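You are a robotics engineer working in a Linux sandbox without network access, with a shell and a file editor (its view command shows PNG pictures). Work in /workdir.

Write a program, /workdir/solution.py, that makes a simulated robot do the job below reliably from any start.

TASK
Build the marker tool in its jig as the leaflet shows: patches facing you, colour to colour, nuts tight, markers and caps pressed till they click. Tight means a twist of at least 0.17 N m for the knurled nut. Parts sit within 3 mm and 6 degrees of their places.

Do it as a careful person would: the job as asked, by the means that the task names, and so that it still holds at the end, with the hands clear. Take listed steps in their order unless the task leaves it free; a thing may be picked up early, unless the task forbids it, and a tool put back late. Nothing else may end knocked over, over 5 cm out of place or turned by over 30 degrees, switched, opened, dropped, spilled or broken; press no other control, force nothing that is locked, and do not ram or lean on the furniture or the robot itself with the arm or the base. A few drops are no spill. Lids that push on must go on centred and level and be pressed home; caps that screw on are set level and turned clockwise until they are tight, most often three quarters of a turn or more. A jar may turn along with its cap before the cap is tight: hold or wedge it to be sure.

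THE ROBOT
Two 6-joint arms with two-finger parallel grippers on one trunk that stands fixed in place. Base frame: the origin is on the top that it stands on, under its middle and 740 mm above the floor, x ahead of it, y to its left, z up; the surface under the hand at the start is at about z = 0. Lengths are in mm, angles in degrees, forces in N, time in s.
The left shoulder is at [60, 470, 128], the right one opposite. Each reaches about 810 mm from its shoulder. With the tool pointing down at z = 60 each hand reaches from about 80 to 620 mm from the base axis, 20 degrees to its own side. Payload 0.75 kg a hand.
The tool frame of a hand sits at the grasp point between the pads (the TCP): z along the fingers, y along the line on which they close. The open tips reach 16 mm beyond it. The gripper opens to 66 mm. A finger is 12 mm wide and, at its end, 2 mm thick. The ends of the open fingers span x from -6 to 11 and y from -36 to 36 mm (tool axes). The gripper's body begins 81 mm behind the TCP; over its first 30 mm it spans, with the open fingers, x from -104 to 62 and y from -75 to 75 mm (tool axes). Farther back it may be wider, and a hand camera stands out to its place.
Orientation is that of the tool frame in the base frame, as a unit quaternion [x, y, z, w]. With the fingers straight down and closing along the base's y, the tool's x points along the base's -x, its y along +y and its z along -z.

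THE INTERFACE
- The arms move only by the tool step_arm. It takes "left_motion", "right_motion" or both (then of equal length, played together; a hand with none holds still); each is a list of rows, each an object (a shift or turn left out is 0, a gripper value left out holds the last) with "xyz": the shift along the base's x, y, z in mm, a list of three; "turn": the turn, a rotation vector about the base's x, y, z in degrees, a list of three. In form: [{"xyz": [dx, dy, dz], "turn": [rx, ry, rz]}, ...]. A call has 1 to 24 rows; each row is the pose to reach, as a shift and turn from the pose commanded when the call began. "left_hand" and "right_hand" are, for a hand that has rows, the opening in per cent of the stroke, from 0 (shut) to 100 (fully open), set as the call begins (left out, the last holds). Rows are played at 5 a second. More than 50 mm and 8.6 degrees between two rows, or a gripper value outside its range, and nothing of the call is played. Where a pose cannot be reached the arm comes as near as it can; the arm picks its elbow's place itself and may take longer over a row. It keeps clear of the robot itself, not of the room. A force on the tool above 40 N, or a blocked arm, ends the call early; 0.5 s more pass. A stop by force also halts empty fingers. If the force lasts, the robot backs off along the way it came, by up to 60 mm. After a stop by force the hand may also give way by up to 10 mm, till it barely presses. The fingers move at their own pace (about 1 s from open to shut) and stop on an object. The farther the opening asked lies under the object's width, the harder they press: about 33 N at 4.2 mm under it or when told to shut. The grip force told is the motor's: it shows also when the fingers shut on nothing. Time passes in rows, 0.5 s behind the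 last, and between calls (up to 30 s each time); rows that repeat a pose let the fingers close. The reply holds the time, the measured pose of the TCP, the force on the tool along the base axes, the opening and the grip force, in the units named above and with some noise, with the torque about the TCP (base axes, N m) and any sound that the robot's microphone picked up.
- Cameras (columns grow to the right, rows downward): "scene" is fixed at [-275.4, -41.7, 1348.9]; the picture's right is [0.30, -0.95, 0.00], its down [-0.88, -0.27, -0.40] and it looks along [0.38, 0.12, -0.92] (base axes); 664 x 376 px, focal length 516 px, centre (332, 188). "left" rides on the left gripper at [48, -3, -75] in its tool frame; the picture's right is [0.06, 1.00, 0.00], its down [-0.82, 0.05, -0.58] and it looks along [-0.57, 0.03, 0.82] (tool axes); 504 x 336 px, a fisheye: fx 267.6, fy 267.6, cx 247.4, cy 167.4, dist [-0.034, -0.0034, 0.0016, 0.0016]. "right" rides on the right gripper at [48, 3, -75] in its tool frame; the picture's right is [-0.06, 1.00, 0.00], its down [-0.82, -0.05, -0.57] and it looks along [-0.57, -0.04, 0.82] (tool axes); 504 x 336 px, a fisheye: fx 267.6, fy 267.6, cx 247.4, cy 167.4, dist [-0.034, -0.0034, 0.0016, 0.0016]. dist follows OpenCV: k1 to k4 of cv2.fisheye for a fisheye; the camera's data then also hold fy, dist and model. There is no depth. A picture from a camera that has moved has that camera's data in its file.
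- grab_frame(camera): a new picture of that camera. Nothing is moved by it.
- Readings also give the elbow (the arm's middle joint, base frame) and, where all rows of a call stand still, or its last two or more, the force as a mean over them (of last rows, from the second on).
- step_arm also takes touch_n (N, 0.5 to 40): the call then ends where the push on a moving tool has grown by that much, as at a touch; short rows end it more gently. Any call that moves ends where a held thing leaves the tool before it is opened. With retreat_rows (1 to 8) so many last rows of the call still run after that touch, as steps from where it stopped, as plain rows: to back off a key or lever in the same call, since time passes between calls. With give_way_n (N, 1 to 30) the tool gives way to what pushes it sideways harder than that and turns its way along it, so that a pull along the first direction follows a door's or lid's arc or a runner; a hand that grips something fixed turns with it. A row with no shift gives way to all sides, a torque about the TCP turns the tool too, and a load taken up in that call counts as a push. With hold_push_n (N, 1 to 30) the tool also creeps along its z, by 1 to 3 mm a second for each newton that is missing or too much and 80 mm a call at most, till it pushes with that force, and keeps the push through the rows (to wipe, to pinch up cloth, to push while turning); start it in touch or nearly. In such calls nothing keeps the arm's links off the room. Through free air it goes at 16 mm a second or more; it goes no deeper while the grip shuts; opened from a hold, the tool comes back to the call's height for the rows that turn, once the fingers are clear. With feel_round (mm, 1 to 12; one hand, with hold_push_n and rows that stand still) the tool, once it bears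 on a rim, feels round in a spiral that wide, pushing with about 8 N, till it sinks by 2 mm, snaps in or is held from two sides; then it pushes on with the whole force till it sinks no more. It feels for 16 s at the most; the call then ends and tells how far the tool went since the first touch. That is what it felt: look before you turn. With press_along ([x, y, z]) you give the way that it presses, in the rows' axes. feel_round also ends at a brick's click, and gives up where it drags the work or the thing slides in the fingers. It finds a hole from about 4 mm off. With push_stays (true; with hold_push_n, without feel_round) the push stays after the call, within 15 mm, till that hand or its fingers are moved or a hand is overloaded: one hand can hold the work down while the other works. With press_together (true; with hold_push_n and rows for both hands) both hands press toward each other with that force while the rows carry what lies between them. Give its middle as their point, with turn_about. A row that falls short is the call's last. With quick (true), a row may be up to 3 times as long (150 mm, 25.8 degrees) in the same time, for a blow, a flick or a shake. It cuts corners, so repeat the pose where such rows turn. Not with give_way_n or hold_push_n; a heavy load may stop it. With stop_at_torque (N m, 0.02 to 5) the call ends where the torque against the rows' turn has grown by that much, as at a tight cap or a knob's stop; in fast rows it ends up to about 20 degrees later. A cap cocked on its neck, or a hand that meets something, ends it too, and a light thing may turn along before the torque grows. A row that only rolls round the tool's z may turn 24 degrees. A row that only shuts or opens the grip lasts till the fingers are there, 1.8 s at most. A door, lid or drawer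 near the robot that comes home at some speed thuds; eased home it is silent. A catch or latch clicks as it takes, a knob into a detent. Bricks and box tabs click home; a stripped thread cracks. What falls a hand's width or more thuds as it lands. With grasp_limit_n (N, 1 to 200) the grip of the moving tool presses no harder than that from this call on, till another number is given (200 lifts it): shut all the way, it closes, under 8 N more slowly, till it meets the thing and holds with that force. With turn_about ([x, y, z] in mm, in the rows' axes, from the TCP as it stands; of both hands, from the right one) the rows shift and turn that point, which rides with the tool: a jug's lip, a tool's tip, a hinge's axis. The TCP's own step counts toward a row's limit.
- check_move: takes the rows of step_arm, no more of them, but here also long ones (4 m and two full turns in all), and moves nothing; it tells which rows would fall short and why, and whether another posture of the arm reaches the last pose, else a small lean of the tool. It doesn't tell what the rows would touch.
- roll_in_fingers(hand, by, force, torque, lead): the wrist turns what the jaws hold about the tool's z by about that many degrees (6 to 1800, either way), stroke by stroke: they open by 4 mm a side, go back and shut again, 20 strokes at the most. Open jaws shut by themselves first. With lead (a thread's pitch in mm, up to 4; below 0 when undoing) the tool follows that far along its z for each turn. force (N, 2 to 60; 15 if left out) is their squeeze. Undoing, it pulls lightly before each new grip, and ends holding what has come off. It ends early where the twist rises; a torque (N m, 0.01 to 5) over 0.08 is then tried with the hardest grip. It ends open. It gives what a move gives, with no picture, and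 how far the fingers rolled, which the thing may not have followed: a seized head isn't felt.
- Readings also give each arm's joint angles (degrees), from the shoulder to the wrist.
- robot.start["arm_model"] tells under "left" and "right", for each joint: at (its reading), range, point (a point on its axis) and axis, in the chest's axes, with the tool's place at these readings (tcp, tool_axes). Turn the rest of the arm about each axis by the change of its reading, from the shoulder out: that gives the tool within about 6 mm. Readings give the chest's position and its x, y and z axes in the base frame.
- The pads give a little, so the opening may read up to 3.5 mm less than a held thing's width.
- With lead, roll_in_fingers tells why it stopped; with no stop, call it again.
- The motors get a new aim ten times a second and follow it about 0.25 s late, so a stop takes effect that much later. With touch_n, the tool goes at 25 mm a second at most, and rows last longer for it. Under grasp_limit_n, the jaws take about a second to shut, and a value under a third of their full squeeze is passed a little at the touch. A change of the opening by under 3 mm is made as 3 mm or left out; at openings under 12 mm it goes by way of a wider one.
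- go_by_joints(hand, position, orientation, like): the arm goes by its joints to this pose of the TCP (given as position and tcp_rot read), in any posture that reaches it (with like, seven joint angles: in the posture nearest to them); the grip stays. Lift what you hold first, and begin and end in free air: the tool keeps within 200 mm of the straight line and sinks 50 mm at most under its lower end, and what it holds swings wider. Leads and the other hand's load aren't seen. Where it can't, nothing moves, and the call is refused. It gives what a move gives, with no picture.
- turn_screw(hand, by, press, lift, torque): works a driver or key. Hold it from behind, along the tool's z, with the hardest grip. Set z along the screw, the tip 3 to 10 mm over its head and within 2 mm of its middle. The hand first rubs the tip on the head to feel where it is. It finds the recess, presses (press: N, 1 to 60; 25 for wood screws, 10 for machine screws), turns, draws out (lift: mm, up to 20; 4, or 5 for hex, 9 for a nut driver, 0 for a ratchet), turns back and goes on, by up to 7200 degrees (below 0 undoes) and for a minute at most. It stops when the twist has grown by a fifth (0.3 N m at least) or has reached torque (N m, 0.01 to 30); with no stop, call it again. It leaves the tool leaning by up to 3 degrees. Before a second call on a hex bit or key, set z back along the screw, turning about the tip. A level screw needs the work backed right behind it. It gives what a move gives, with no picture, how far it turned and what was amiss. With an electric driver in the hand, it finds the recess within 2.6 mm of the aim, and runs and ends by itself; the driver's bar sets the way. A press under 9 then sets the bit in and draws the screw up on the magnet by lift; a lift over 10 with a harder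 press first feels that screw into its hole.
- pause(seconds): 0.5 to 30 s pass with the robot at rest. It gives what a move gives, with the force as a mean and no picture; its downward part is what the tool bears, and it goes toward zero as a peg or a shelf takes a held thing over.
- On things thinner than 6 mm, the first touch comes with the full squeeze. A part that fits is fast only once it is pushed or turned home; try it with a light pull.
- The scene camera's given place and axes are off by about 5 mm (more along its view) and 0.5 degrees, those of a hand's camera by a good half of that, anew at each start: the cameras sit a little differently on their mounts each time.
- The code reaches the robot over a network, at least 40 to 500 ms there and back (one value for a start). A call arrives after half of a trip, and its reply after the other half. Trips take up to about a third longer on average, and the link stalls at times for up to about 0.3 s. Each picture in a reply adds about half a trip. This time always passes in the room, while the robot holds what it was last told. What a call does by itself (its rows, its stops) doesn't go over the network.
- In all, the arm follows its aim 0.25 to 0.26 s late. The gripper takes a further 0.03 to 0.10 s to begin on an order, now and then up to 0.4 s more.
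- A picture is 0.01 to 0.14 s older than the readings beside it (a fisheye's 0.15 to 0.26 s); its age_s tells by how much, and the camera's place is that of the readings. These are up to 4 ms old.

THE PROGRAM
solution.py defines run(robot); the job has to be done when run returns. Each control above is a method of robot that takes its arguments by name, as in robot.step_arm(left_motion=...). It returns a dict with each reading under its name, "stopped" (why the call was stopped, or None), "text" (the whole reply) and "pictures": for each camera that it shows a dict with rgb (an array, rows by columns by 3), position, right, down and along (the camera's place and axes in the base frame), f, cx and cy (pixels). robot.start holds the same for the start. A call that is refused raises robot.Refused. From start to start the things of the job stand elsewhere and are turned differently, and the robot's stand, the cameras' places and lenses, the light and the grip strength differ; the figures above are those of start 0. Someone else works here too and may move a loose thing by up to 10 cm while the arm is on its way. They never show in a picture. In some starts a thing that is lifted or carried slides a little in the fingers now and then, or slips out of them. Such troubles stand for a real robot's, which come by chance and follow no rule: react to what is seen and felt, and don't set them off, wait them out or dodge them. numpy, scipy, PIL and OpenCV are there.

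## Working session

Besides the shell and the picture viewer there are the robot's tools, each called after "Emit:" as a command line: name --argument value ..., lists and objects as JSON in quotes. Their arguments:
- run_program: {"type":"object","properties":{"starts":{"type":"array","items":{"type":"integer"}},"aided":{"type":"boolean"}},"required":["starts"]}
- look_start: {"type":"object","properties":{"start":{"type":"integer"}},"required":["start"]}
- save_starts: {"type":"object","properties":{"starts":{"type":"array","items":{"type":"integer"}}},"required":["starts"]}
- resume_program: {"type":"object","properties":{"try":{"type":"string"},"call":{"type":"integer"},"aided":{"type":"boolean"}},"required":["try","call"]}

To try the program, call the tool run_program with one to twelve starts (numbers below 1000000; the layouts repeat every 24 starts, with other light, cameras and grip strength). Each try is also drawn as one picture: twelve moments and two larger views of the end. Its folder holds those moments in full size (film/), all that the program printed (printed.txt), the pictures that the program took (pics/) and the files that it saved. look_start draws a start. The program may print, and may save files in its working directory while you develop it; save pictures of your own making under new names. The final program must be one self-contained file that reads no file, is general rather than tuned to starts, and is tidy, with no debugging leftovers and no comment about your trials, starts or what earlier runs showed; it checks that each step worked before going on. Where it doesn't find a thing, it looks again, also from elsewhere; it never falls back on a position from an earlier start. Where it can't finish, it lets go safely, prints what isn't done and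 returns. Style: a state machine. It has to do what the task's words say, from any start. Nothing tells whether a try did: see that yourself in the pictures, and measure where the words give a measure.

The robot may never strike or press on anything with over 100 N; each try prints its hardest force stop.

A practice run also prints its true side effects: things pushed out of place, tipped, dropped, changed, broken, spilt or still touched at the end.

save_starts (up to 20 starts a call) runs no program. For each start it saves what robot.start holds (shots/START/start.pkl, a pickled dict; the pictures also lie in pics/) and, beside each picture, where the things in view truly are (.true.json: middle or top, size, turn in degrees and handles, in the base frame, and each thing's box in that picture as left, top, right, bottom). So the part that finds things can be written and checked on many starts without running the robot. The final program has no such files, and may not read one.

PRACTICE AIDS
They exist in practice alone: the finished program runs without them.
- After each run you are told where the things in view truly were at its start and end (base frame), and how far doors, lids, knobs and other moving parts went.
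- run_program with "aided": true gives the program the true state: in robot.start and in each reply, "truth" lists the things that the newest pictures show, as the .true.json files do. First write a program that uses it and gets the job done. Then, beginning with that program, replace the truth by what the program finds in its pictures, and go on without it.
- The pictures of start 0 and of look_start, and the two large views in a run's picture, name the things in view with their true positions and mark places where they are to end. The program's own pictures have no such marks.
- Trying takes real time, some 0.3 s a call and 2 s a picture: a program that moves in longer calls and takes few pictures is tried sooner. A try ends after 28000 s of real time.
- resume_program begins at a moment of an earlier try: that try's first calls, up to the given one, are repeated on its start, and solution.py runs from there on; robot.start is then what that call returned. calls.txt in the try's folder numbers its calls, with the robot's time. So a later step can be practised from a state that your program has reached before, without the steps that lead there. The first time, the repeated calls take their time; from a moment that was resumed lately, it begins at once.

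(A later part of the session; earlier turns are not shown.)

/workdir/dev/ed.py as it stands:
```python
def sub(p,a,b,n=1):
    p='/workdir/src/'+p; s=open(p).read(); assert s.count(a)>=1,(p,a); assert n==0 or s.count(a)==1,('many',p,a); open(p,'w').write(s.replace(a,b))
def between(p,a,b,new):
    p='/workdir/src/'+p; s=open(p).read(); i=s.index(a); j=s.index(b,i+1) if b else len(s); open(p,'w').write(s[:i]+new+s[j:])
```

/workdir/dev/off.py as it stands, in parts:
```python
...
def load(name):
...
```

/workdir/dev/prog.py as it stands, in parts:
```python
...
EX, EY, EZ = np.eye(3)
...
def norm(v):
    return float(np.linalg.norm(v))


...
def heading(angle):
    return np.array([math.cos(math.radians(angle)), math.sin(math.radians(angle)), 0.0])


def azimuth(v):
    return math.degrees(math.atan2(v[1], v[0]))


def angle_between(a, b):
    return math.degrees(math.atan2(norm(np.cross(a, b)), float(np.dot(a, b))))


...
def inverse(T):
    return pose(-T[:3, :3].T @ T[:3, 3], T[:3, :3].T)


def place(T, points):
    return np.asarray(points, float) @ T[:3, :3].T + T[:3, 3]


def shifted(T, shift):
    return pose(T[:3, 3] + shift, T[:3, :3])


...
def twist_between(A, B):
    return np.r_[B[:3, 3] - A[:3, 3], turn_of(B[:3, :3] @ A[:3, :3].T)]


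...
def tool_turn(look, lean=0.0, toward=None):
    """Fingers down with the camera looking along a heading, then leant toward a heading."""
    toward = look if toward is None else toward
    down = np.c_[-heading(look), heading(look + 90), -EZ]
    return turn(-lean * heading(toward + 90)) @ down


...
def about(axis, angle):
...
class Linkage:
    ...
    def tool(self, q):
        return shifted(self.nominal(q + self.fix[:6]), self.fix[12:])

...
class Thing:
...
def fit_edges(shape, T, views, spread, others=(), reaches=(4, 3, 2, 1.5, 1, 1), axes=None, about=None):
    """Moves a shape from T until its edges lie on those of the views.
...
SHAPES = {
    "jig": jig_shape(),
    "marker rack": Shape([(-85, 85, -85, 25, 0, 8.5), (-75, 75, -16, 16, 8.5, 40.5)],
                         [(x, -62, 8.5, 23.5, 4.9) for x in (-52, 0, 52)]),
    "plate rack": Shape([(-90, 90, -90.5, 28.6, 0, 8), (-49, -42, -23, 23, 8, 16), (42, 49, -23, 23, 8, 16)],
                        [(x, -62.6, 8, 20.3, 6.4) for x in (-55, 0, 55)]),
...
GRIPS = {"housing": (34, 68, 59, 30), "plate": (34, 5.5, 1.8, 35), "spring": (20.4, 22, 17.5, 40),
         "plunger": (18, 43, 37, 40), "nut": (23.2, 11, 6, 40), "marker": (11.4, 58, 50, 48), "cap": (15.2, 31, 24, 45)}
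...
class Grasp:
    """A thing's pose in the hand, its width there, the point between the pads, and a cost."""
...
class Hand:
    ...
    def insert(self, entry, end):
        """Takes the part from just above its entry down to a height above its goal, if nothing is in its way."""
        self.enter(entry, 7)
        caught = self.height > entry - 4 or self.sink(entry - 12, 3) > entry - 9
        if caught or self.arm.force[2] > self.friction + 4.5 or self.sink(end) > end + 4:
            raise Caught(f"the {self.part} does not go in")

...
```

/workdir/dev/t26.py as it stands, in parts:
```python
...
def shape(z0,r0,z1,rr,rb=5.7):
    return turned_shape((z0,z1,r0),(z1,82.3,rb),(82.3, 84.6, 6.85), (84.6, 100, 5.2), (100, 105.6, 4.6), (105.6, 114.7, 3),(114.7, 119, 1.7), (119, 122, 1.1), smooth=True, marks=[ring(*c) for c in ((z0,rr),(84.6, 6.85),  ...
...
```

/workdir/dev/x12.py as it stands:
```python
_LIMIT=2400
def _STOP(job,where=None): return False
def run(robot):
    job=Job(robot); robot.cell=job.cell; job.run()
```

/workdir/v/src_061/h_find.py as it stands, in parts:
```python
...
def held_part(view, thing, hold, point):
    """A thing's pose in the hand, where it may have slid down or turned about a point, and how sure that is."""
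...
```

```bash
cd /workdir/dev; (timeout 570 python3 dry.py 10 11 20 21 22 23 > /tmp/dryC.out 2>&1 &) ; cat > /tmp/h1.py <<'E'
import sys; sys.path.insert(0,'/workdir/dev')
from off import *
H=pickle.load(open('/workdir/dev/holds.pkl','rb'))
import collections
print(collections.Counter(h['name'].split()[-1] for h in H))
E
python3 /tmp/h1.py; cat ../src/d_shapes.py | sed -n 1,134p; cat ../src/f_parts.py
```

```text
Counter({'cap': 149, 'plunger': 76, 'nut': 64, 'marker': 54, 'housing': 24, 'plate': 24})


# -------------------------------------------------------------------- shapes

EDGE_STEP = 1.0


def stroke(a, b):
    """Points and directions along a straight edge."""
    a, b = np.array(a, float), np.array(b, float)
    count = max(1, round(norm(b - a) / EDGE_STEP))
    return np.c_[a + (b - a) * ((np.arange(count) + 0.5) / count)[:, None], np.tile(unit(b - a), (count, 1))]


def ring(z, r, x=0.0, y=0.0):
    a = np.linspace(0, 2 * np.pi, max(12, round(2 * np.pi * r / EDGE_STEP)), endpoint=False)
    return np.c_[x + r * np.cos(a), y + r * np.sin(a), z + 0 * a, -np.sin(a), np.cos(a), 0 * a]


def outline(*corners):
    return np.vstack([stroke(a, b) for a, b in zip(corners, corners[1:] + corners[:1])])


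def box_edges(x0, x1, y0, y1, z0, z1):
    corners = [(x0, y0), (x1, y0), (x1, y1), (x0, y1)]
    return np.vstack([outline(*[(x, y, z) for x, y in corners]) for z in (z0, z1)]
                     + [stroke((x, y, z0), (x, y, z1)) for x, y in corners])


class Shape:
    """Boxes (x0, x1, y0, y1, z0, z1), cylinders (x, y, z0, z1, r) and further edges marked on them.

    A smooth shape shows no edges but the marked ones; a clear one hides nothing.
    """

    def __init__(self, boxes=(), rounds=(), marks=(), smooth=False, clear=False):
        self.boxes = np.array(boxes, float).reshape(-1, 3, 2)
        self.rounds = np.array(rounds, float).reshape(-1, 5)
        self.clear = clear
        edges = [box_edges(*b) for b in boxes] + [ring(z, r, x, y) for x, y, z0, z1, r in rounds for z in (z0, z1)]
        edges = np.vstack(edges)
        side = unit(np.cross(edges[:, 3:], np.where(np.abs(edges[:, 5:]) > 0.5, EX, EZ)))
        up = np.cross(edges[:, 3:], side)
        inside = sum(self.distance(edges[:, :3] + 0.2 * (a * side + b * up)) < 0 for a in (-1, 1) for b in (-1, 1))
        self.edges = np.vstack([edges[(inside % 2 == 1) & (not smooth)]] + list(marks))
        self.middle = (edges[:, :3].min(0) + edges[:, :3].max(0)) / 2
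        self.radius = np.linalg.norm(edges[:, :3] - self.middle, axis=1).max()
        self.hull = edges[inside < 4][::5, :3]
        self.rims = edges[::3, :3]

    def distance(self, points):
        """Signed distance of points from the solid."""
        p, parts = points[..., None, :], []
        if len(self.boxes):
            out = np.maximum(self.boxes[..., 0] - p, p - self.boxes[..., 1])
            parts.append(np.sqrt((np.maximum(out, 0) ** 2).sum(-1)) + np.minimum(out.max(-1), 0))
        if len(self.rounds):
            x, y, z0, z1, r = self.rounds.T
            a, b = np.hypot(p[..., 0] - x, p[..., 1] - y) - r, np.maximum(z0 - p[..., 2], p[..., 2] - z1)
            parts.append(np.hypot(np.maximum(a, 0), np.maximum(b, 0)) + np.minimum(np.maximum(a, b), 0))
        return np.concatenate(parts, -1).min(-1)

    def hides(self, eye, points, margin=-0.3):
        """Whether the solid, grown by a margin, stands between an eye and each point."""
        hidden = np.zeros(len(points), bool)
        if self.clear:
            return hidden
        d = (points - eye + 1e-7)[:, None]
        if len(self.boxes):
            a, b = (self.boxes[..., 0] - margin - eye) / d, (self.boxes[..., 1] + margin - eye) / d
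            first, last = np.minimum(a, b).max(-1), np.maximum(a, b).min(-1)
            hidden |= ((first < last) & (first < 1) & (last > 0)).any(1)
        if len(self.rounds):
            x, y, z0, z1, r = self.rounds.T
            ex, ey, dx, dy, dz = eye[0] - x, eye[1] - y, d[..., 0], d[..., 1], d[..., 2]
            dd = dx * dx + dy * dy
            mid = -(ex * dx + ey * dy) / dd
            half = np.sqrt(np.maximum(mid * mid - (ex * ex + ey * ey - (r + margin) ** 2) / dd, 0))
            a, b = (z0 - margin - eye[2]) / dz, (z1 + margin - eye[2]) / dz
            first, last = np.maximum(mid - half, np.minimum(a, b)), np.minimum(mid + half, np.maximum(a, b))
            hidden |= ((first < last) & (first < 1) & (last > 0)).any(1)
        return hidden

    def seen_edges(self, eye, stride=1):
        """The edges and the outlines of the cylinders that an eye can see."""
        edges = [self.edges]
        for x, y, z0, z1, r in self.rounds:
            far, toward = math.hypot(eye[0] - x, eye[1] - y), math.atan2(eye[1] - y, eye[0] - x)
            for a in (toward + math.acos(r / far), toward - math.acos(r / far)) if far > 1.5 * r else ():
                edges.append(stroke(*[(x + r * math.cos(a), y + r * math.sin(a), z) for z in (z0, z1)]))
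        edges = np.vstack(edges)[::stride]
        return edges[~self.hides(eye, edges[:, :3])]


def turned_shape(*steps, **looks):
    """A part turned about its z axis, from steps (z0, z1, r)."""
    return Shape(rounds=[(0, 0, *step) for step in steps], **looks)


class Thing:
    def __init__(self, kind, shape, T=None, colour=None):
        self.kind, self.shape, self.T, self.colour = kind, shape, T, colour

    def __str__(self):
        return f"{self.colour} {self.kind}" if self.colour else self.kind

    @property
    def middle(self):
        return place(self.T, self.shape.middle)

    @property
    def axis(self):
        return self.T[:3, 2]

    def distance(self, points):
        return self.shape.distance(place(inverse(self.T), points))

    def hides(self, eye, points, margin=1.0):
        back = inverse(self.T)
        return self.shape.hides(place(back, eye), place(back, points), margin)


# The hand, in the tool's axes. A finger's sections: z, x from, x to, inner face, outer face.
FINGER = np.array([[16, -2.5, 9, 0, 2], [-30, -20, 21, 1.5, 22], [-55, -30, 30, 3, 24], [-80, -22, 22, 3, 24]])
HAND_BALLS = np.array([(x, y, -94, 19) for x in (-18, 12) for y in range(-60, 61, 20)]
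                      + [(50, 0, -79, 14), (-86, 0, -108, 29), (-66, 0, -110, 29), (0, 0, -125, 34),
                         (0, -22, -160, 40), (0, 22, -160, 40), (0, 0, -200, 48)], float)


def finger_points(width, heights, across=(0, 0.5, 1)):
    """Points on both fingers' faces."""
    x0, x1, inner, outer = (np.interp(-np.asarray(heights), -FINGER[:, 0], FINGER[:, k]) for k in (1, 2, 3, 4))
    return np.array([np.vstack([np.c_[x0 + t * (x1 - x0), side * (width / 2 + face), heights]
                                for t in across for face in (inner, outer)]) for side in (-1, 1)])


# --------------------------------------------------------------------- parts

COLOURS = ("orange", "purple", "teal")
ROUND = ("spring", "plunger", "nut", "marker", "cap")
BORES, STUDS = (-30.0, 0.0, 30.0), (-66.0, 66.0)
HOUSING_TOP, PLATE_TOP, SEAT = 80.0, 90.0, 10.0


def jig_shape():
    boxes = [(-109.5, 109.5, -44, 44, 0, 10)]
    for side in (-1, 1):
        span = lambda a, b: sorted((side * a, side * b))
        boxes += [(*span(56, 85), -23.8, 23.8, 10, 74.7), (*span(78.3, 85), -23.8, 23.8, 74.7, 84.5),
                  (*span(56, 78.3), -23.8, -17.4, 74.7, 84.5), (*span(56, 78.3), 17.4, 23.8, 74.7, 84.5)]
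    return Shape(boxes, marks=[ring(10, 4.7, x, y) for x in (-98, 98) for y in (-33, 33)])


def spring_wire():
    turns = np.linspace(0, 7.5, 240)
    z = np.interp(turns, (0, 0.9, 6.6, 7.5), (0.7, 1.9, 28.1, 29.3))
    return np.c_[9.5 * np.cos(2 * np.pi * turns), 9.5 * np.sin(2 * np.pi * turns), z]


def patch(x):
    return outline(*[(x + dx, -17, z) for dx, z in ((-11.4, 51.3), (11.4, 51.3), (11.4, 75.7), (-11.4, 75.7))])


SHAPES = {
    "jig": jig_shape(),
    "marker rack": Shape([(-85, 85, -85, 25, 0, 8.5), (-75, 75, -16, 16, 8.5, 40.5)],
                         [(x, -62, 8.5, 23.5, 4.9) for x in (-52, 0, 52)]),
    "plate rack": Shape([(-90, 90, -90.5, 28.6, 0, 8), (-49, -42, -23, 23, 8, 16), (42, 49, -23, 23, 8, 16)],
                        [(x, -62.6, 8, 20.3, 6.4) for x in (-55, 0, 55)]),
    "housing": Shape([(-78, 78, -17, 17, 64.7, 80), (-46.5, 46.5, -17, 17, 8.3, 64.7)],
                     [(0, 0, 0, 3, 30)] + [(x, 0, 80, 98, 2.3) for x in STUDS],
                     [ring(80, 11.25, x) for x in BORES] + [patch(x) for x in BORES]),
    "plate": Shape([(-78, 78, -17, 17, 0, 10)], (),
                   [ring(10, 10.2, x) for x in BORES] + [ring(10, 3.5, x) for x in STUDS]),
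    "spring": turned_shape((0, 30, 10.2), clear=True),
    "plunger": turned_shape((2, 34.5, 10.95), (34.5, 50, 9), marks=[ring(50, 6.1)]),
    "nut": turned_shape((5.8, 14.05, 11.8), (14.05, 16, 11), (0, 5.8, 7), smooth=True, marks=[
        ring(*circle) for circle in ((0, 3.15), (0, 7), (5.8, 11.8), (14.05, 11.8), (16, 11), (16, 3.15))]),
    "marker": turned_shape((0, 20, 5), (20, 82.3, 5.7), (82.3, 84.6, 6.85), (84.6, 100, 5.2), (100, 105.6, 4.6),
                           (105.6, 114.7, 3), (114.7, 119, 1.7), (119, 122, 1.1), smooth=True, marks=[
        ring(*circle) for circle in ((0, 5), (84.6, 6.85), (84.6, 5.2), (105.6, 4.3), (114.7, 1.8))]),
    "cap": turned_shape((0, 47, 7.4), (47, 49.1, 6.6), marks=[ring(0, 7.35), ring(0, 5.9), ring(49.1, 6.6)], smooth=True),
}
```

```bash
cd /workdir; python3 - <<'E'
import sys; sys.path.insert(0,'dev')
from ed import *
between('h_find.py','''    def merit(fit):
        shift''','''    T, share = max(fits, key=merit)''','''    def merit(fit):
        shift = place(fit[0], point) - place(view.tool @ hold, point)
        turn = angle_between(fit[0][:3, 2], (view.tool @ hold)[:3, 2])
        return fit[1] + 0.08 * (fit is fits[0]) - 0.015 * norm(shift[:2]) - 0.04 * max(shift[2], 0) - 0.01 * turn

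    fits = [fit(0, (0.4, 0.4, 0.5, 1, 0.6, 1), (4, 3, 2, 1.5, 1, 1))]
    fits += [fit(slid, (1.5, 0.4, 1.5, 1, turn, 1), (8, 5, 3, 2, 1.5, 1, 1)) for slid in (0, 4, 9) for turn in (0.6, 4)]
''')
E
cat > /tmp/h2.py <<'E'
import sys; sys.path.insert(0,'/workdir/dev')
from off import *
H=pickle.load(open('/workdir/dev/holds.pkl','rb'))
def old(view, thing, hold, point):
    def fit(slid, spread, reaches):
        T = shifted(view.tool @ hold, -slid * EZ)
        return fit_edges(thing.shape, T, [view], spread, (), reaches, view.tool[:3, :3], point)
    def merit(fit):
        shift = place(fit[0], point) - place(view.tool @ hold, point)
        return fit[1] + 0.08 * (fit is fits[0]) - 0.015 * norm(shift[:2]) - 0.04 * max(shift[2], 0)
    fits = [fit(0, (0.4, 0.4, 0.5, 1, 0.6, 1), (4, 3, 2, 1.5, 1, 1))]
    fits += [fit(slid, (1.5, 0.4, 1.5, 1, 4, 1), (8, 5, 3, 2, 1.5, 1, 1)) for slid in (0, 4, 9)]
    T, share = max(fits, key=merit)
    return inverse(view.tool) @ T, share
t0=time.time(); big=0
for h in H:
    kind=h['name'].split()[-1]; th=Thing(kind,SHAPES[kind]); pt=np.array([0,0,GRIPS[kind][1]])
    a,sa=old(h['view'],th,h['taken'],pt); b,sb=held_part(h['view'],th,h['taken'],pt)
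    ta,tb=twist_between(h['taken'],a),twist_between(h['taken'],b)
    if norm(ta-tb)>1 or norm(tb)>2.5: print(h['run'],h['n'],h['name'],h['cnt'],'old',ta.round(1),round(sa,2),'new',tb.round(1),round(sb,2),'' if norm(ta-tb)>1 else '=')
print(time.time()-t0)
E
python3 /tmp/h2.py
```

```text
054_start125 293 nut 2 old [ 1.8  0.7 -0.6  0.4  3.6 -0. ] 0.65 new [ 1.8  0.7 -0.6  0.4  3.6 -0. ] 0.65 =
054_start125 295 nut 3 old [ 1.7  0.6 -0.5  0.7  3.2 -0. ] 0.75 new [ 1.7  0.6 -0.5  0.7  3.2 -0. ] 0.75 =
054_start125 765 orange cap 1 old [ 0.2  0.6 -3.8 -0.   6.9 -0.1] 0.62 new [ 0.2  0.6 -3.8 -0.   6.9 -0.1] 0.62 =
054_start125 769 orange cap 2 old [ 0.2 -1.4  6.5  0.3 -7.1 -2.7] 0.56 new [ 0.2 -1.4  6.5  0.3 -7.1 -2.7] 0.56 =
054_start137 463 nut 6 old [ 0.3  0.4  4.9  0.4 -1.2  0. ] 0.62 new [ 0.8  0.3  4.5  0.6 -0.1 -0. ] 0.65 
054_start137 465 nut 7 old [-0.5  0.4  5.9  0.5 -2.5  0. ] 0.61 new [ 0.6  0.3  4.8  0.7 -0.2 -0. ] 0.65 
059_start164 445 nut 2 old [-3.1  0.6 -0.5  0.2 -7.3  0.1] 0.55 new [-0.6  0.7 -1.8  0.1 -0.7  0. ] 0.52 
059_start167 64 housing 2 old [ 0.5 -0.   7.   0.6 -0.1 -0.3] 0.77 new [ 0.5 -0.   7.   0.6 -0.1 -0.3] 0.77 =
059_start167 66 housing 3 old [ 0.5  0.4  7.1  0.3 -0.1 -0.2] 0.76 new [ 0.5  0.4  7.1  0.3 -0.1 -0.2] 0.76 =
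060_start148 82 housing 2 old [ 0.9  0.8  5.2 -0.   0.1  0.2] 0.76 new [ 0.9  0.8  5.2 -0.   0.1  0.2] 0.76 =
060_start148 84 housing 3 old [ 1.1  0.9  5.  -0.1  0.2  0.2] 0.79 new [ 1.1  0.9  5.  -0.1  0.2  0.2] 0.79 =
060_start148 811 purple marker 1 old [-4.1  0.1 -3.6  0.5 -0.  -0.5] 0.74 new [-4.1  0.1 -3.6  0.5 -0.  -0.5] 0.74 =
060_start148 815 purple marker 2 old [-1.9  0.3 -5.4  0.4  1.4 -0.5] 0.74 new [-1.9  0.3 -5.4  0.4  1.4 -0.5] 0.74 =
060_start148 899 teal cap 1 old [ 1.6  0.9 -5.4 -0.1  6.2  0.3] 0.8 new [ 0.2  0.9 -1.9 -0.2  0.5  0.4] 0.69 
060_start148 902 teal cap 2 old [ 1.8  1.  -6.  -0.3  6.   0.9] 0.69 new [ 0.2  1.  -1.5 -0.4  0.6  0.9] 0.53 
060_start148 905 teal cap 3 old [ 1.9  0.9 -5.7 -0.3  7.6  0.8] 0.71 new [ 1.9  0.9 -5.7 -0.3  7.6  0.8] 0.71 =
060_start148 921 teal cap 4 old [ 7.4  0.8 -8.4 -0.2 11.5  0.8] 0.42 new [-0.7 -0.  -0.5  0.2 -0.1 -0.4] 0.23 
060_start148 924 teal cap 5 old [ 1.5  0.6 -9.7  0.   9.9 -0.1] 0.49 new [-0.9  0.  -0.7  0.1 -0.1 -0.3] 0.24 
060_start148 936 teal cap 6 old [-2.8  0.4 -6.2  0.  10.5 -0.1] 0.7 new [-2.8  0.4 -6.2  0.  10.5 -0.1] 0.7 =
060_start148 959 teal cap 8 old [-3.   0.7 -6.3  0.  10.2 -0. ] 0.69 new [-3.   0.7 -6.3  0.  10.2 -0. ] 0.69 =
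061_start206 58 housing 2 old [-0.1 -1.9  0.3  1.9  0.   0.9] 0.81 new [-0.1 -1.9  0.3  1.9  0.   0.9] 0.81 =
061_start206 60 housing 3 old [-0.1 -1.9  0.2  1.9  0.1  0.9] 0.79 new [-0.1 -1.9  0.2  1.9  0.1  0.9] 0.79 =
061_start206 822 orange cap 1 old [-1.2  0.5 -0.3 -0.4  5.5  0.4] 0.73 new [-1.2  0.5 -0.3 -0.4  5.5  0.4] 0.73 =
061_start206 826 orange cap 2 old [-1.2  0.5 -0.  -0.2  5.3  0.2] 0.67 new [-1.6  0.5 -1.  -0.2 -0.3  0.2] 0.67 
061_start206 828 orange cap 3 old [-0.3  0.  -1.2  0.   5.6 -0. ] 0.57 new [-1.6  0.5 -1.  -0.2 -0.3  0.2] 0.62 
061_start206 841 orange cap 4 old [ 1.2  0.3 -3.   0.   5.7 -0. ] 0.64 new [-1.6  0.5 -1.  -0.2 -0.4  0.2] 0.68 
061_start206 843 orange cap 5 old [-0.3  0.2 -1.1 -0.1  5.4  0.2] 0.6 new [-0.9  0.3 -1.8  0.  -0.3 -0. ] 0.64 
061_start208 58 housing 2 old [0.4 0.1 5.1 0.2 0.1 0.1] 0.77 new [0.4 0.1 5.1 0.2 0.1 0.1] 0.77 =
061_start208 60 housing 3 old [ 0.5 -0.1  5.1  0.3  0.1  0.2] 0.78 new [ 0.5 -0.1  5.1  0.3  0.1  0.2] 0.78 =
71.69447803497314
```

```bash
cd /workdir; python3 - <<'E'
import sys; sys.path.insert(0,'dev')
from ed import *
sub('h_find.py','- 0.01 * turn','- 0.014 * turn')
E
cat > /tmp/c1.py <<'E'
import sys; sys.path.insert(0,'/workdir/dev')
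from off import *
C=pickle.load(open('/workdir/dev/captries.pkl','rb'))
def ap(thing,T,views,others,spread,ups,pen=0.015):
    axes=about(2, azimuth(thing.middle - views[-1].eye))
    shifts=[(0,a,u) for a in (0,-2.2,2.2) for u in ups]
    fits=[fit_edges(thing.shape, shifted(T, axes @ shift), views, (*spread,0.1,0.1,0.2), others, axes=axes) for shift in shifts]
    found, share = max(fits, key=lambda fit: fit[1] - pen * norm((fit[0][:3, 3] - T[:3, 3]) @ axes / spread) ** 2)
    return (found[:3, 3] - T[:3, 3]) @ axes, share
for t in C:
    mk=t['marker']; T=t['drift']@mk.T if np.shape(t['drift'])==(4,4) else t['drift'][-1]@mk.T
    a,sa=ap(mk,T,t['views'],t['others'],(0.2,1.5,1.5),(0,))
    b,sb=ap(mk,T,t['views'],t['others'],(0.5,1.5,2.5),(0,3.5))
    axes=about(2, azimuth(mk.middle - t['views'][-1].eye))
    cap=t['T0']@t['hold']
    lean=angle_between(t['hold'][:3,2],-EZ)*np.sign(t['hold'][0,2])
    print(t['run'][4:],t['name'][:6],'ok' if t['ok'] else '--','lean %3.0f'%lean,'old',a.round(1),round(sa,2),'new',b.round(1),round(sb,2),'cap',((cap[:3,3]-T[:3,3])@axes)[:2].round(1))
E
python3 /tmp/c1.py; cat /tmp/dryC.out | cut -c1-400
```

```text
start125 teal c ok lean  65 old [0.1 0.1 0.3] 0.46 new [ 0.2  0.1 -0.1] 0.47 cap [ 0.1 -0.3]
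start125 purple -- lean -55 old [-0.   0.7  2.3] 0.43 new [-0.3  0.7  2.5] 0.43 cap [2.9 0.3]
start125 purple -- lean -55 old [-0.   0.5  2.1] 0.43 new [-0.3  0.5  2.3] 0.43 cap [3.3 0.2]
start125 purple -- lean -55 old [-0.1  0.6  2.2] 0.48 new [-0.4  0.6  2.4] 0.49 cap [3.7 0.5]
start125 purple -- lean -55 old [-0.1  0.5  2.1] 0.43 new [-0.4  0.5  2.3] 0.43 cap [1.8 0.5]
start125 purple -- lean -55 old [-0.   0.5  1.7] 0.44 new [-0.3  0.5  1.8] 0.45 cap [ 2. -1.]
start125 purple -- lean -55 old [-0.   0.3  2. ] 0.44 new [-0.2  0.3  2.2] 0.44 cap [2.6 1. ]
start125 purple ok lean -55 old [-0.   0.5  2. ] 0.46 new [-0.4  0.5  2.3] 0.47 cap [ 0.4 -0.5]
start125 orange ok lean -54 old [-0.   0.3  2.8] 0.46 new [-0.3  0.3  3. ] 0.46 cap [ 2.5 -0.4]
start137 teal c -- lean -65 old [0.  0.  1.6] 0.46 new [0.  0.  1.6] 0.46 cap [2.2 0.6]
start137 teal c ok lean -65 old [-0.   0.8  1.2] 0.35 new [-0.1  0.8  1.3] 0.35 cap [1.8 4.2]
start137 purple -- lean -55 old [-0.  -0.5  1.6] 0.56 new [-0.3 -0.5  1.8] 0.56 cap [ 2.1 -0.6]
start137 purple -- lean -55 old [-0.  -0.6  1.4] 0.52 new [-0.2 -0.6  1.6] 0.52 cap [ 0.8 -1. ]
start137 purple -- lean -55 old [-0.  -0.6  1.3] 0.55 new [-0.3 -0.6  1.5] 0.55 cap [ 0.9 -1.1]
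start137 purple -- lean -55 old [0.1 0.  0.9] 0.4 new [0.4 0.3 0.9] 0.39 cap [-0.1  0.7]
start137 purple -- lean -55 old [-0.  -0.6  1.6] 0.57 new [-0.3 -0.6  1.7] 0.57 cap [ 0.6 -1.8]
start137 purple -- lean -55 old [ 0.  -0.5  1.2] 0.45 new [ 0.1 -0.5  1.2] 0.45 cap [1.7 0.3]
start137 purple ok lean -55 old [0.  0.  2.1] 0.55 new [0.  0.  2.1] 0.55 cap [ 0.5 -0.2]
start137 orange -- lean -54 old [ 0.1 -0.   2.1] 0.49 new [ 0.3 -0.   2. ] 0.49 cap [ 2.2 -0.6]
start137 orange -- lean -55 old [0.1 0.1 2.1] 0.5 new [0.4 0.1 2. ] 0.5 cap [ 3.  -0.2]
start137 orange -- lean -55 old [ 0.1 -0.3  1.9] 0.56 new [ 0.2 -0.3  1.8] 0.56 cap [ 2.6 -0.2]
start137 orange ok lean -55 old [0.1 0.5 2.1] 0.48 new [0.3 0.5 2. ] 0.48 cap [1.6 0.2]
start148 teal c -- lean -71 old [-0.   3.5  1.2] 0.3 new [-0.1  3.5  1.2] 0.3 cap [-0.   3.2]
start148 teal c -- lean -78 old [-0.1  2.2  1.5] 0.53 new [-0.5  2.2  1.5] 0.54 cap [-0.1  2. ]
start148 teal c -- lean -88 old [0.  2.6 1.7] 0.59 new [-0.   2.6  1.7] 0.59 cap [-0.8  2.1]
start206 teal c -- lean -55 old [0.  0.3 0.3] 0.27 new [0.9 0.3 3.9] 0.53 cap [0.  0.5]
start206 teal c ok lean -55 old [0.  0.5 0.8] 0.31 new [0.7 0.4 3.8] 0.51 cap [0.2 0.7]
start206 purple -- lean  55 old [0.  1.  0.4] 0.27 new [-0.3  0.5 -1.5] 0.28 cap [ 0.2 -0.7]
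start206 purple -- lean  55 old [-0.1  0.7 -3.4] 0.38 new [-0.2  0.7 -3.5] 0.38 cap [-0.1  0.2]
start206 purple -- lean  55 old [-0.   0.7 -1.4] 0.33 new [-0.   0.7 -1.9] 0.34 cap [-0.9  0.1]
start206 purple -- lean  55 old [-0.3  0.1 -1.8] 0.39 new [-0.2  0.4 -2.2] 0.37 cap [0.9 0.1]
start206 purple -- lean  55 old [-0.1  0.4 -2.5] 0.33 new [-0.   0.4 -3.1] 0.34 cap [ 0.  -1.1]
start206 purple -- lean  55 old [-0.2  0.4 -2.7] 0.4 new [-0.3  0.4 -2.5] 0.4 cap [ 0.6 -0.6]
start206 purple ok lean  55 old [ 0.   0.7 -0.5] 0.27 new [ 0.1  0.7 -0.8] 0.27 cap [-2.3 -1.8]
start206 orange -- lean  45 old [-0.1 -0.5 -0.1] 0.25 new [-0.7 -0.5 -1.7] 0.29 cap [ 0.3 -1.4]
start206 orange -- lean  45 old [-0.1 -1.3 -0.6] 0.21 new [-0.6 -0.1 -5.9] 0.31 cap [ 0.1 -0.8]
start206 orange -- lean  45 old [-0.1  0.3 -1.2] 0.21 new [-0.3  0.4 -3.1] 0.22 cap [-0.5 -0.9]
start206 orange -- lean  45 old [-0.1 -0.8 -0.8] 0.27 new [-0.6 -0.7 -1.1] 0.29 cap [1.3 0.1]
start206 orange -- lean -51 old [0.1 0.7 2.2] 0.54 new [0.4 0.7 2.1] 0.54 cap [-0.8  1.6]
start206 orange ok lean -51 old [0.1 0.4 1.9] 0.57 new [0.2 0.4 1.8] 0.58 cap [-0.4 -0.4]
start208 teal c -- lean  55 old [-0.2 -0.3 -1.6] 0.38 new [-0.7 -0.3 -0.1] 0.4 cap [ 0.2 -0.8]
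start208 teal c -- lean  55 old [-0.2 -0.2 -1.4] 0.4 new [-0.9 -0.2  0.5] 0.41 cap [ 0.2 -0.8]
start208 teal c -- lean  55 old [-0.2 -0.1 -0.7] 0.34 new [-0.8 -0.2  1.2] 0.35 cap [-0.4  1.3]
start208 teal c -- lean  55 old [-0.2 -0.1 -0.5] 0.43 new [-0.6 -0.1  0.8] 0.44 cap [1. 0.]
start208 teal c -- lean  55 old [-0.2 -0.3 -1.3] 0.43 new [-0.6 -0.3 -0.1] 0.43 cap [-0.1  0.9]
start208 teal c -- lean  55 old [-0.2 -0.3 -0.5] 0.43 new [-0.8 -0.3  1. ] 0.45 cap [ 0.6 -0.8]
start208 teal c ok lean  55 old [-0.2 -0.2 -0.9] 0.36 new [-1.  -0.2  1.3] 0.38 cap [-1.4 -0.4]
start208 purple ok lean -54 old [0.  1.2 2.2] 0.49 new [0.  1.2 2.2] 0.49 cap [0.1 1.1]
start208 orange -- lean  55 old [-0.1  1.2  0.8] 0.41 new [-0.4  1.2  1.8] 0.41 cap [0.  0.4]
start208 orange ok lean  54 old [0.2 2.7 4.8] 0.33 new [0.3 2.7 5. ] 0.33 cap [0.8 2.4]
10 0 23s spring[255, 196, 25] l>aside c4 l10; orange cap[236, -225, 8] r>aside(end) c10 l90
10 1 31s spring[255, 196, 25] l>aside c4 l10; teal cap[234, -33, 8] r>aside c4 l90; purple cap[300, 5, 8] l c17 l65; orange cap[236, -225, 8] r>aside(end) c11 l90
11 0 28s spring[230, 141, 25] l>aside c4 l10; teal cap[399, 88, 8] l c16 l65; purple cap[329, 88, 8] l>aside c5 l100
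11 1 25s spring[230, 141, 25] l>aside c4 l10; purple cap[329, 88, 8] l c16 l65; orange cap[93, 223, 8] l c16 l65
```

```bash
cd /workdir; python3 - <<'E'
import sys; sys.path.insert(0,'dev')
from ed import *
between('h_find.py','''    spread = (0.2, 1.5, 1.5) if tip''','''    found, share = max(fits, key=lambda fit: fit[1] - 0.015''','''    if tip:
        spread, shifts = (0.3, 1.5, 2.5), itertools.product((0,), (0, -2.2, 2.2), (0, 3.5))
    else:
        spread, shifts = (0.7, 0.7, 0.5), [np.zeros(3)] + [1.5 * heading(a) for a in range(0, 360, 60)]
    fits = [fit_edges(thing.shape, shifted(T, axes @ shift), views, (*spread, 0.1, 0.1, 0.2), others, axes=axes)
            for shift in shifts]
''')
E
python3 - <<'E'
import sys; sys.path.insert(0,'/workdir/dev')
from off import *
g=Grasp(tool_turn(0,55),31*EZ,np.array([2.7,0,9]),15,0); print(g.hold[:3,2])
E
cat /tmp/dryC.out | cut -c1-400; python3 dev/build.py x12.py
```

```text
[-0.82  0.   -0.57]
10 0 23s spring[255, 196, 25] l>aside c4 l10; orange cap[236, -225, 8] r>aside(end) c10 l90
10 1 31s spring[255, 196, 25] l>aside c4 l10; teal cap[234, -33, 8] r>aside c4 l90; purple cap[300, 5, 8] l c17 l65; orange cap[236, -225, 8] r>aside(end) c11 l90
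11 0 28s spring[230, 141, 25] l>aside c4 l10; teal cap[399, 88, 8] l c16 l65; purple cap[329, 88, 8] l>aside c5 l100
11 1 25s spring[230, 141, 25] l>aside c4 l10; purple cap[329, 88, 8] l c16 l65; orange cap[93, 223, 8] l c16 l65
```

```bash
sleep 120; cat /tmp/dryC.out | cut -c1-400; ps aux | grep dry | head -3; tail -2 /workdir/runs/061*/printed.txt
```

```text
10 0 23s spring[255, 196, 25] l>aside c4 l10; orange cap[236, -225, 8] r>aside(end) c10 l90
10 1 31s spring[255, 196, 25] l>aside c4 l10; teal cap[234, -33, 8] r>aside c4 l90; purple cap[300, 5, 8] l c17 l65; orange cap[236, -225, 8] r>aside(end) c11 l90
11 0 28s spring[230, 141, 25] l>aside c4 l10; teal cap[399, 88, 8] l c16 l65; purple cap[329, 88, 8] l>aside c5 l100
11 1 25s spring[230, 141, 25] l>aside c4 l10; purple cap[329, 88, 8] l c16 l65; orange cap[93, 223, 8] l c16 l65
20 0 58s spring[175, 538, 15] l>aside c22 l50; nut[402, -121, 8] r>aside c5 l10; teal cap[135, 8, 8] l>aside c5 l90; orange cap[77, -12, 8] r>aside(end) c9 l90; orange cap[140, -20, 7] l c16 l65
20 1 55s spring[175, 538, 15] l>aside c22 l50; nut[402, -121, 8] r>aside c4 l10; teal cap[135, 8, 8] l>aside c4 l90; orange cap[77, -12, 8] r>aside(end) c10 l90; orange cap[140, -20, 7] l c16 l65
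21 0 34s spring[154, 188, 10] l>aside(end) c7 l90; teal cap[264, -194, 8] r>aside c9 l80; teal cap[140, -20, 7] l c16 l65; purple cap[98, 190, 8] l>aside c4 l90; orange cap[362, 37, 8] l>aside c4 l90
agent    11708  0.0  0.0   7696  3252 ?        S    04:27   0:00 timeout 570 python3 dry.py 10 11 20 21 22 23
agent    11800  0.0  0.0   4320  2664 ?        S    04:31   0:00 grep drytail: option used in invalid context -- 2
```

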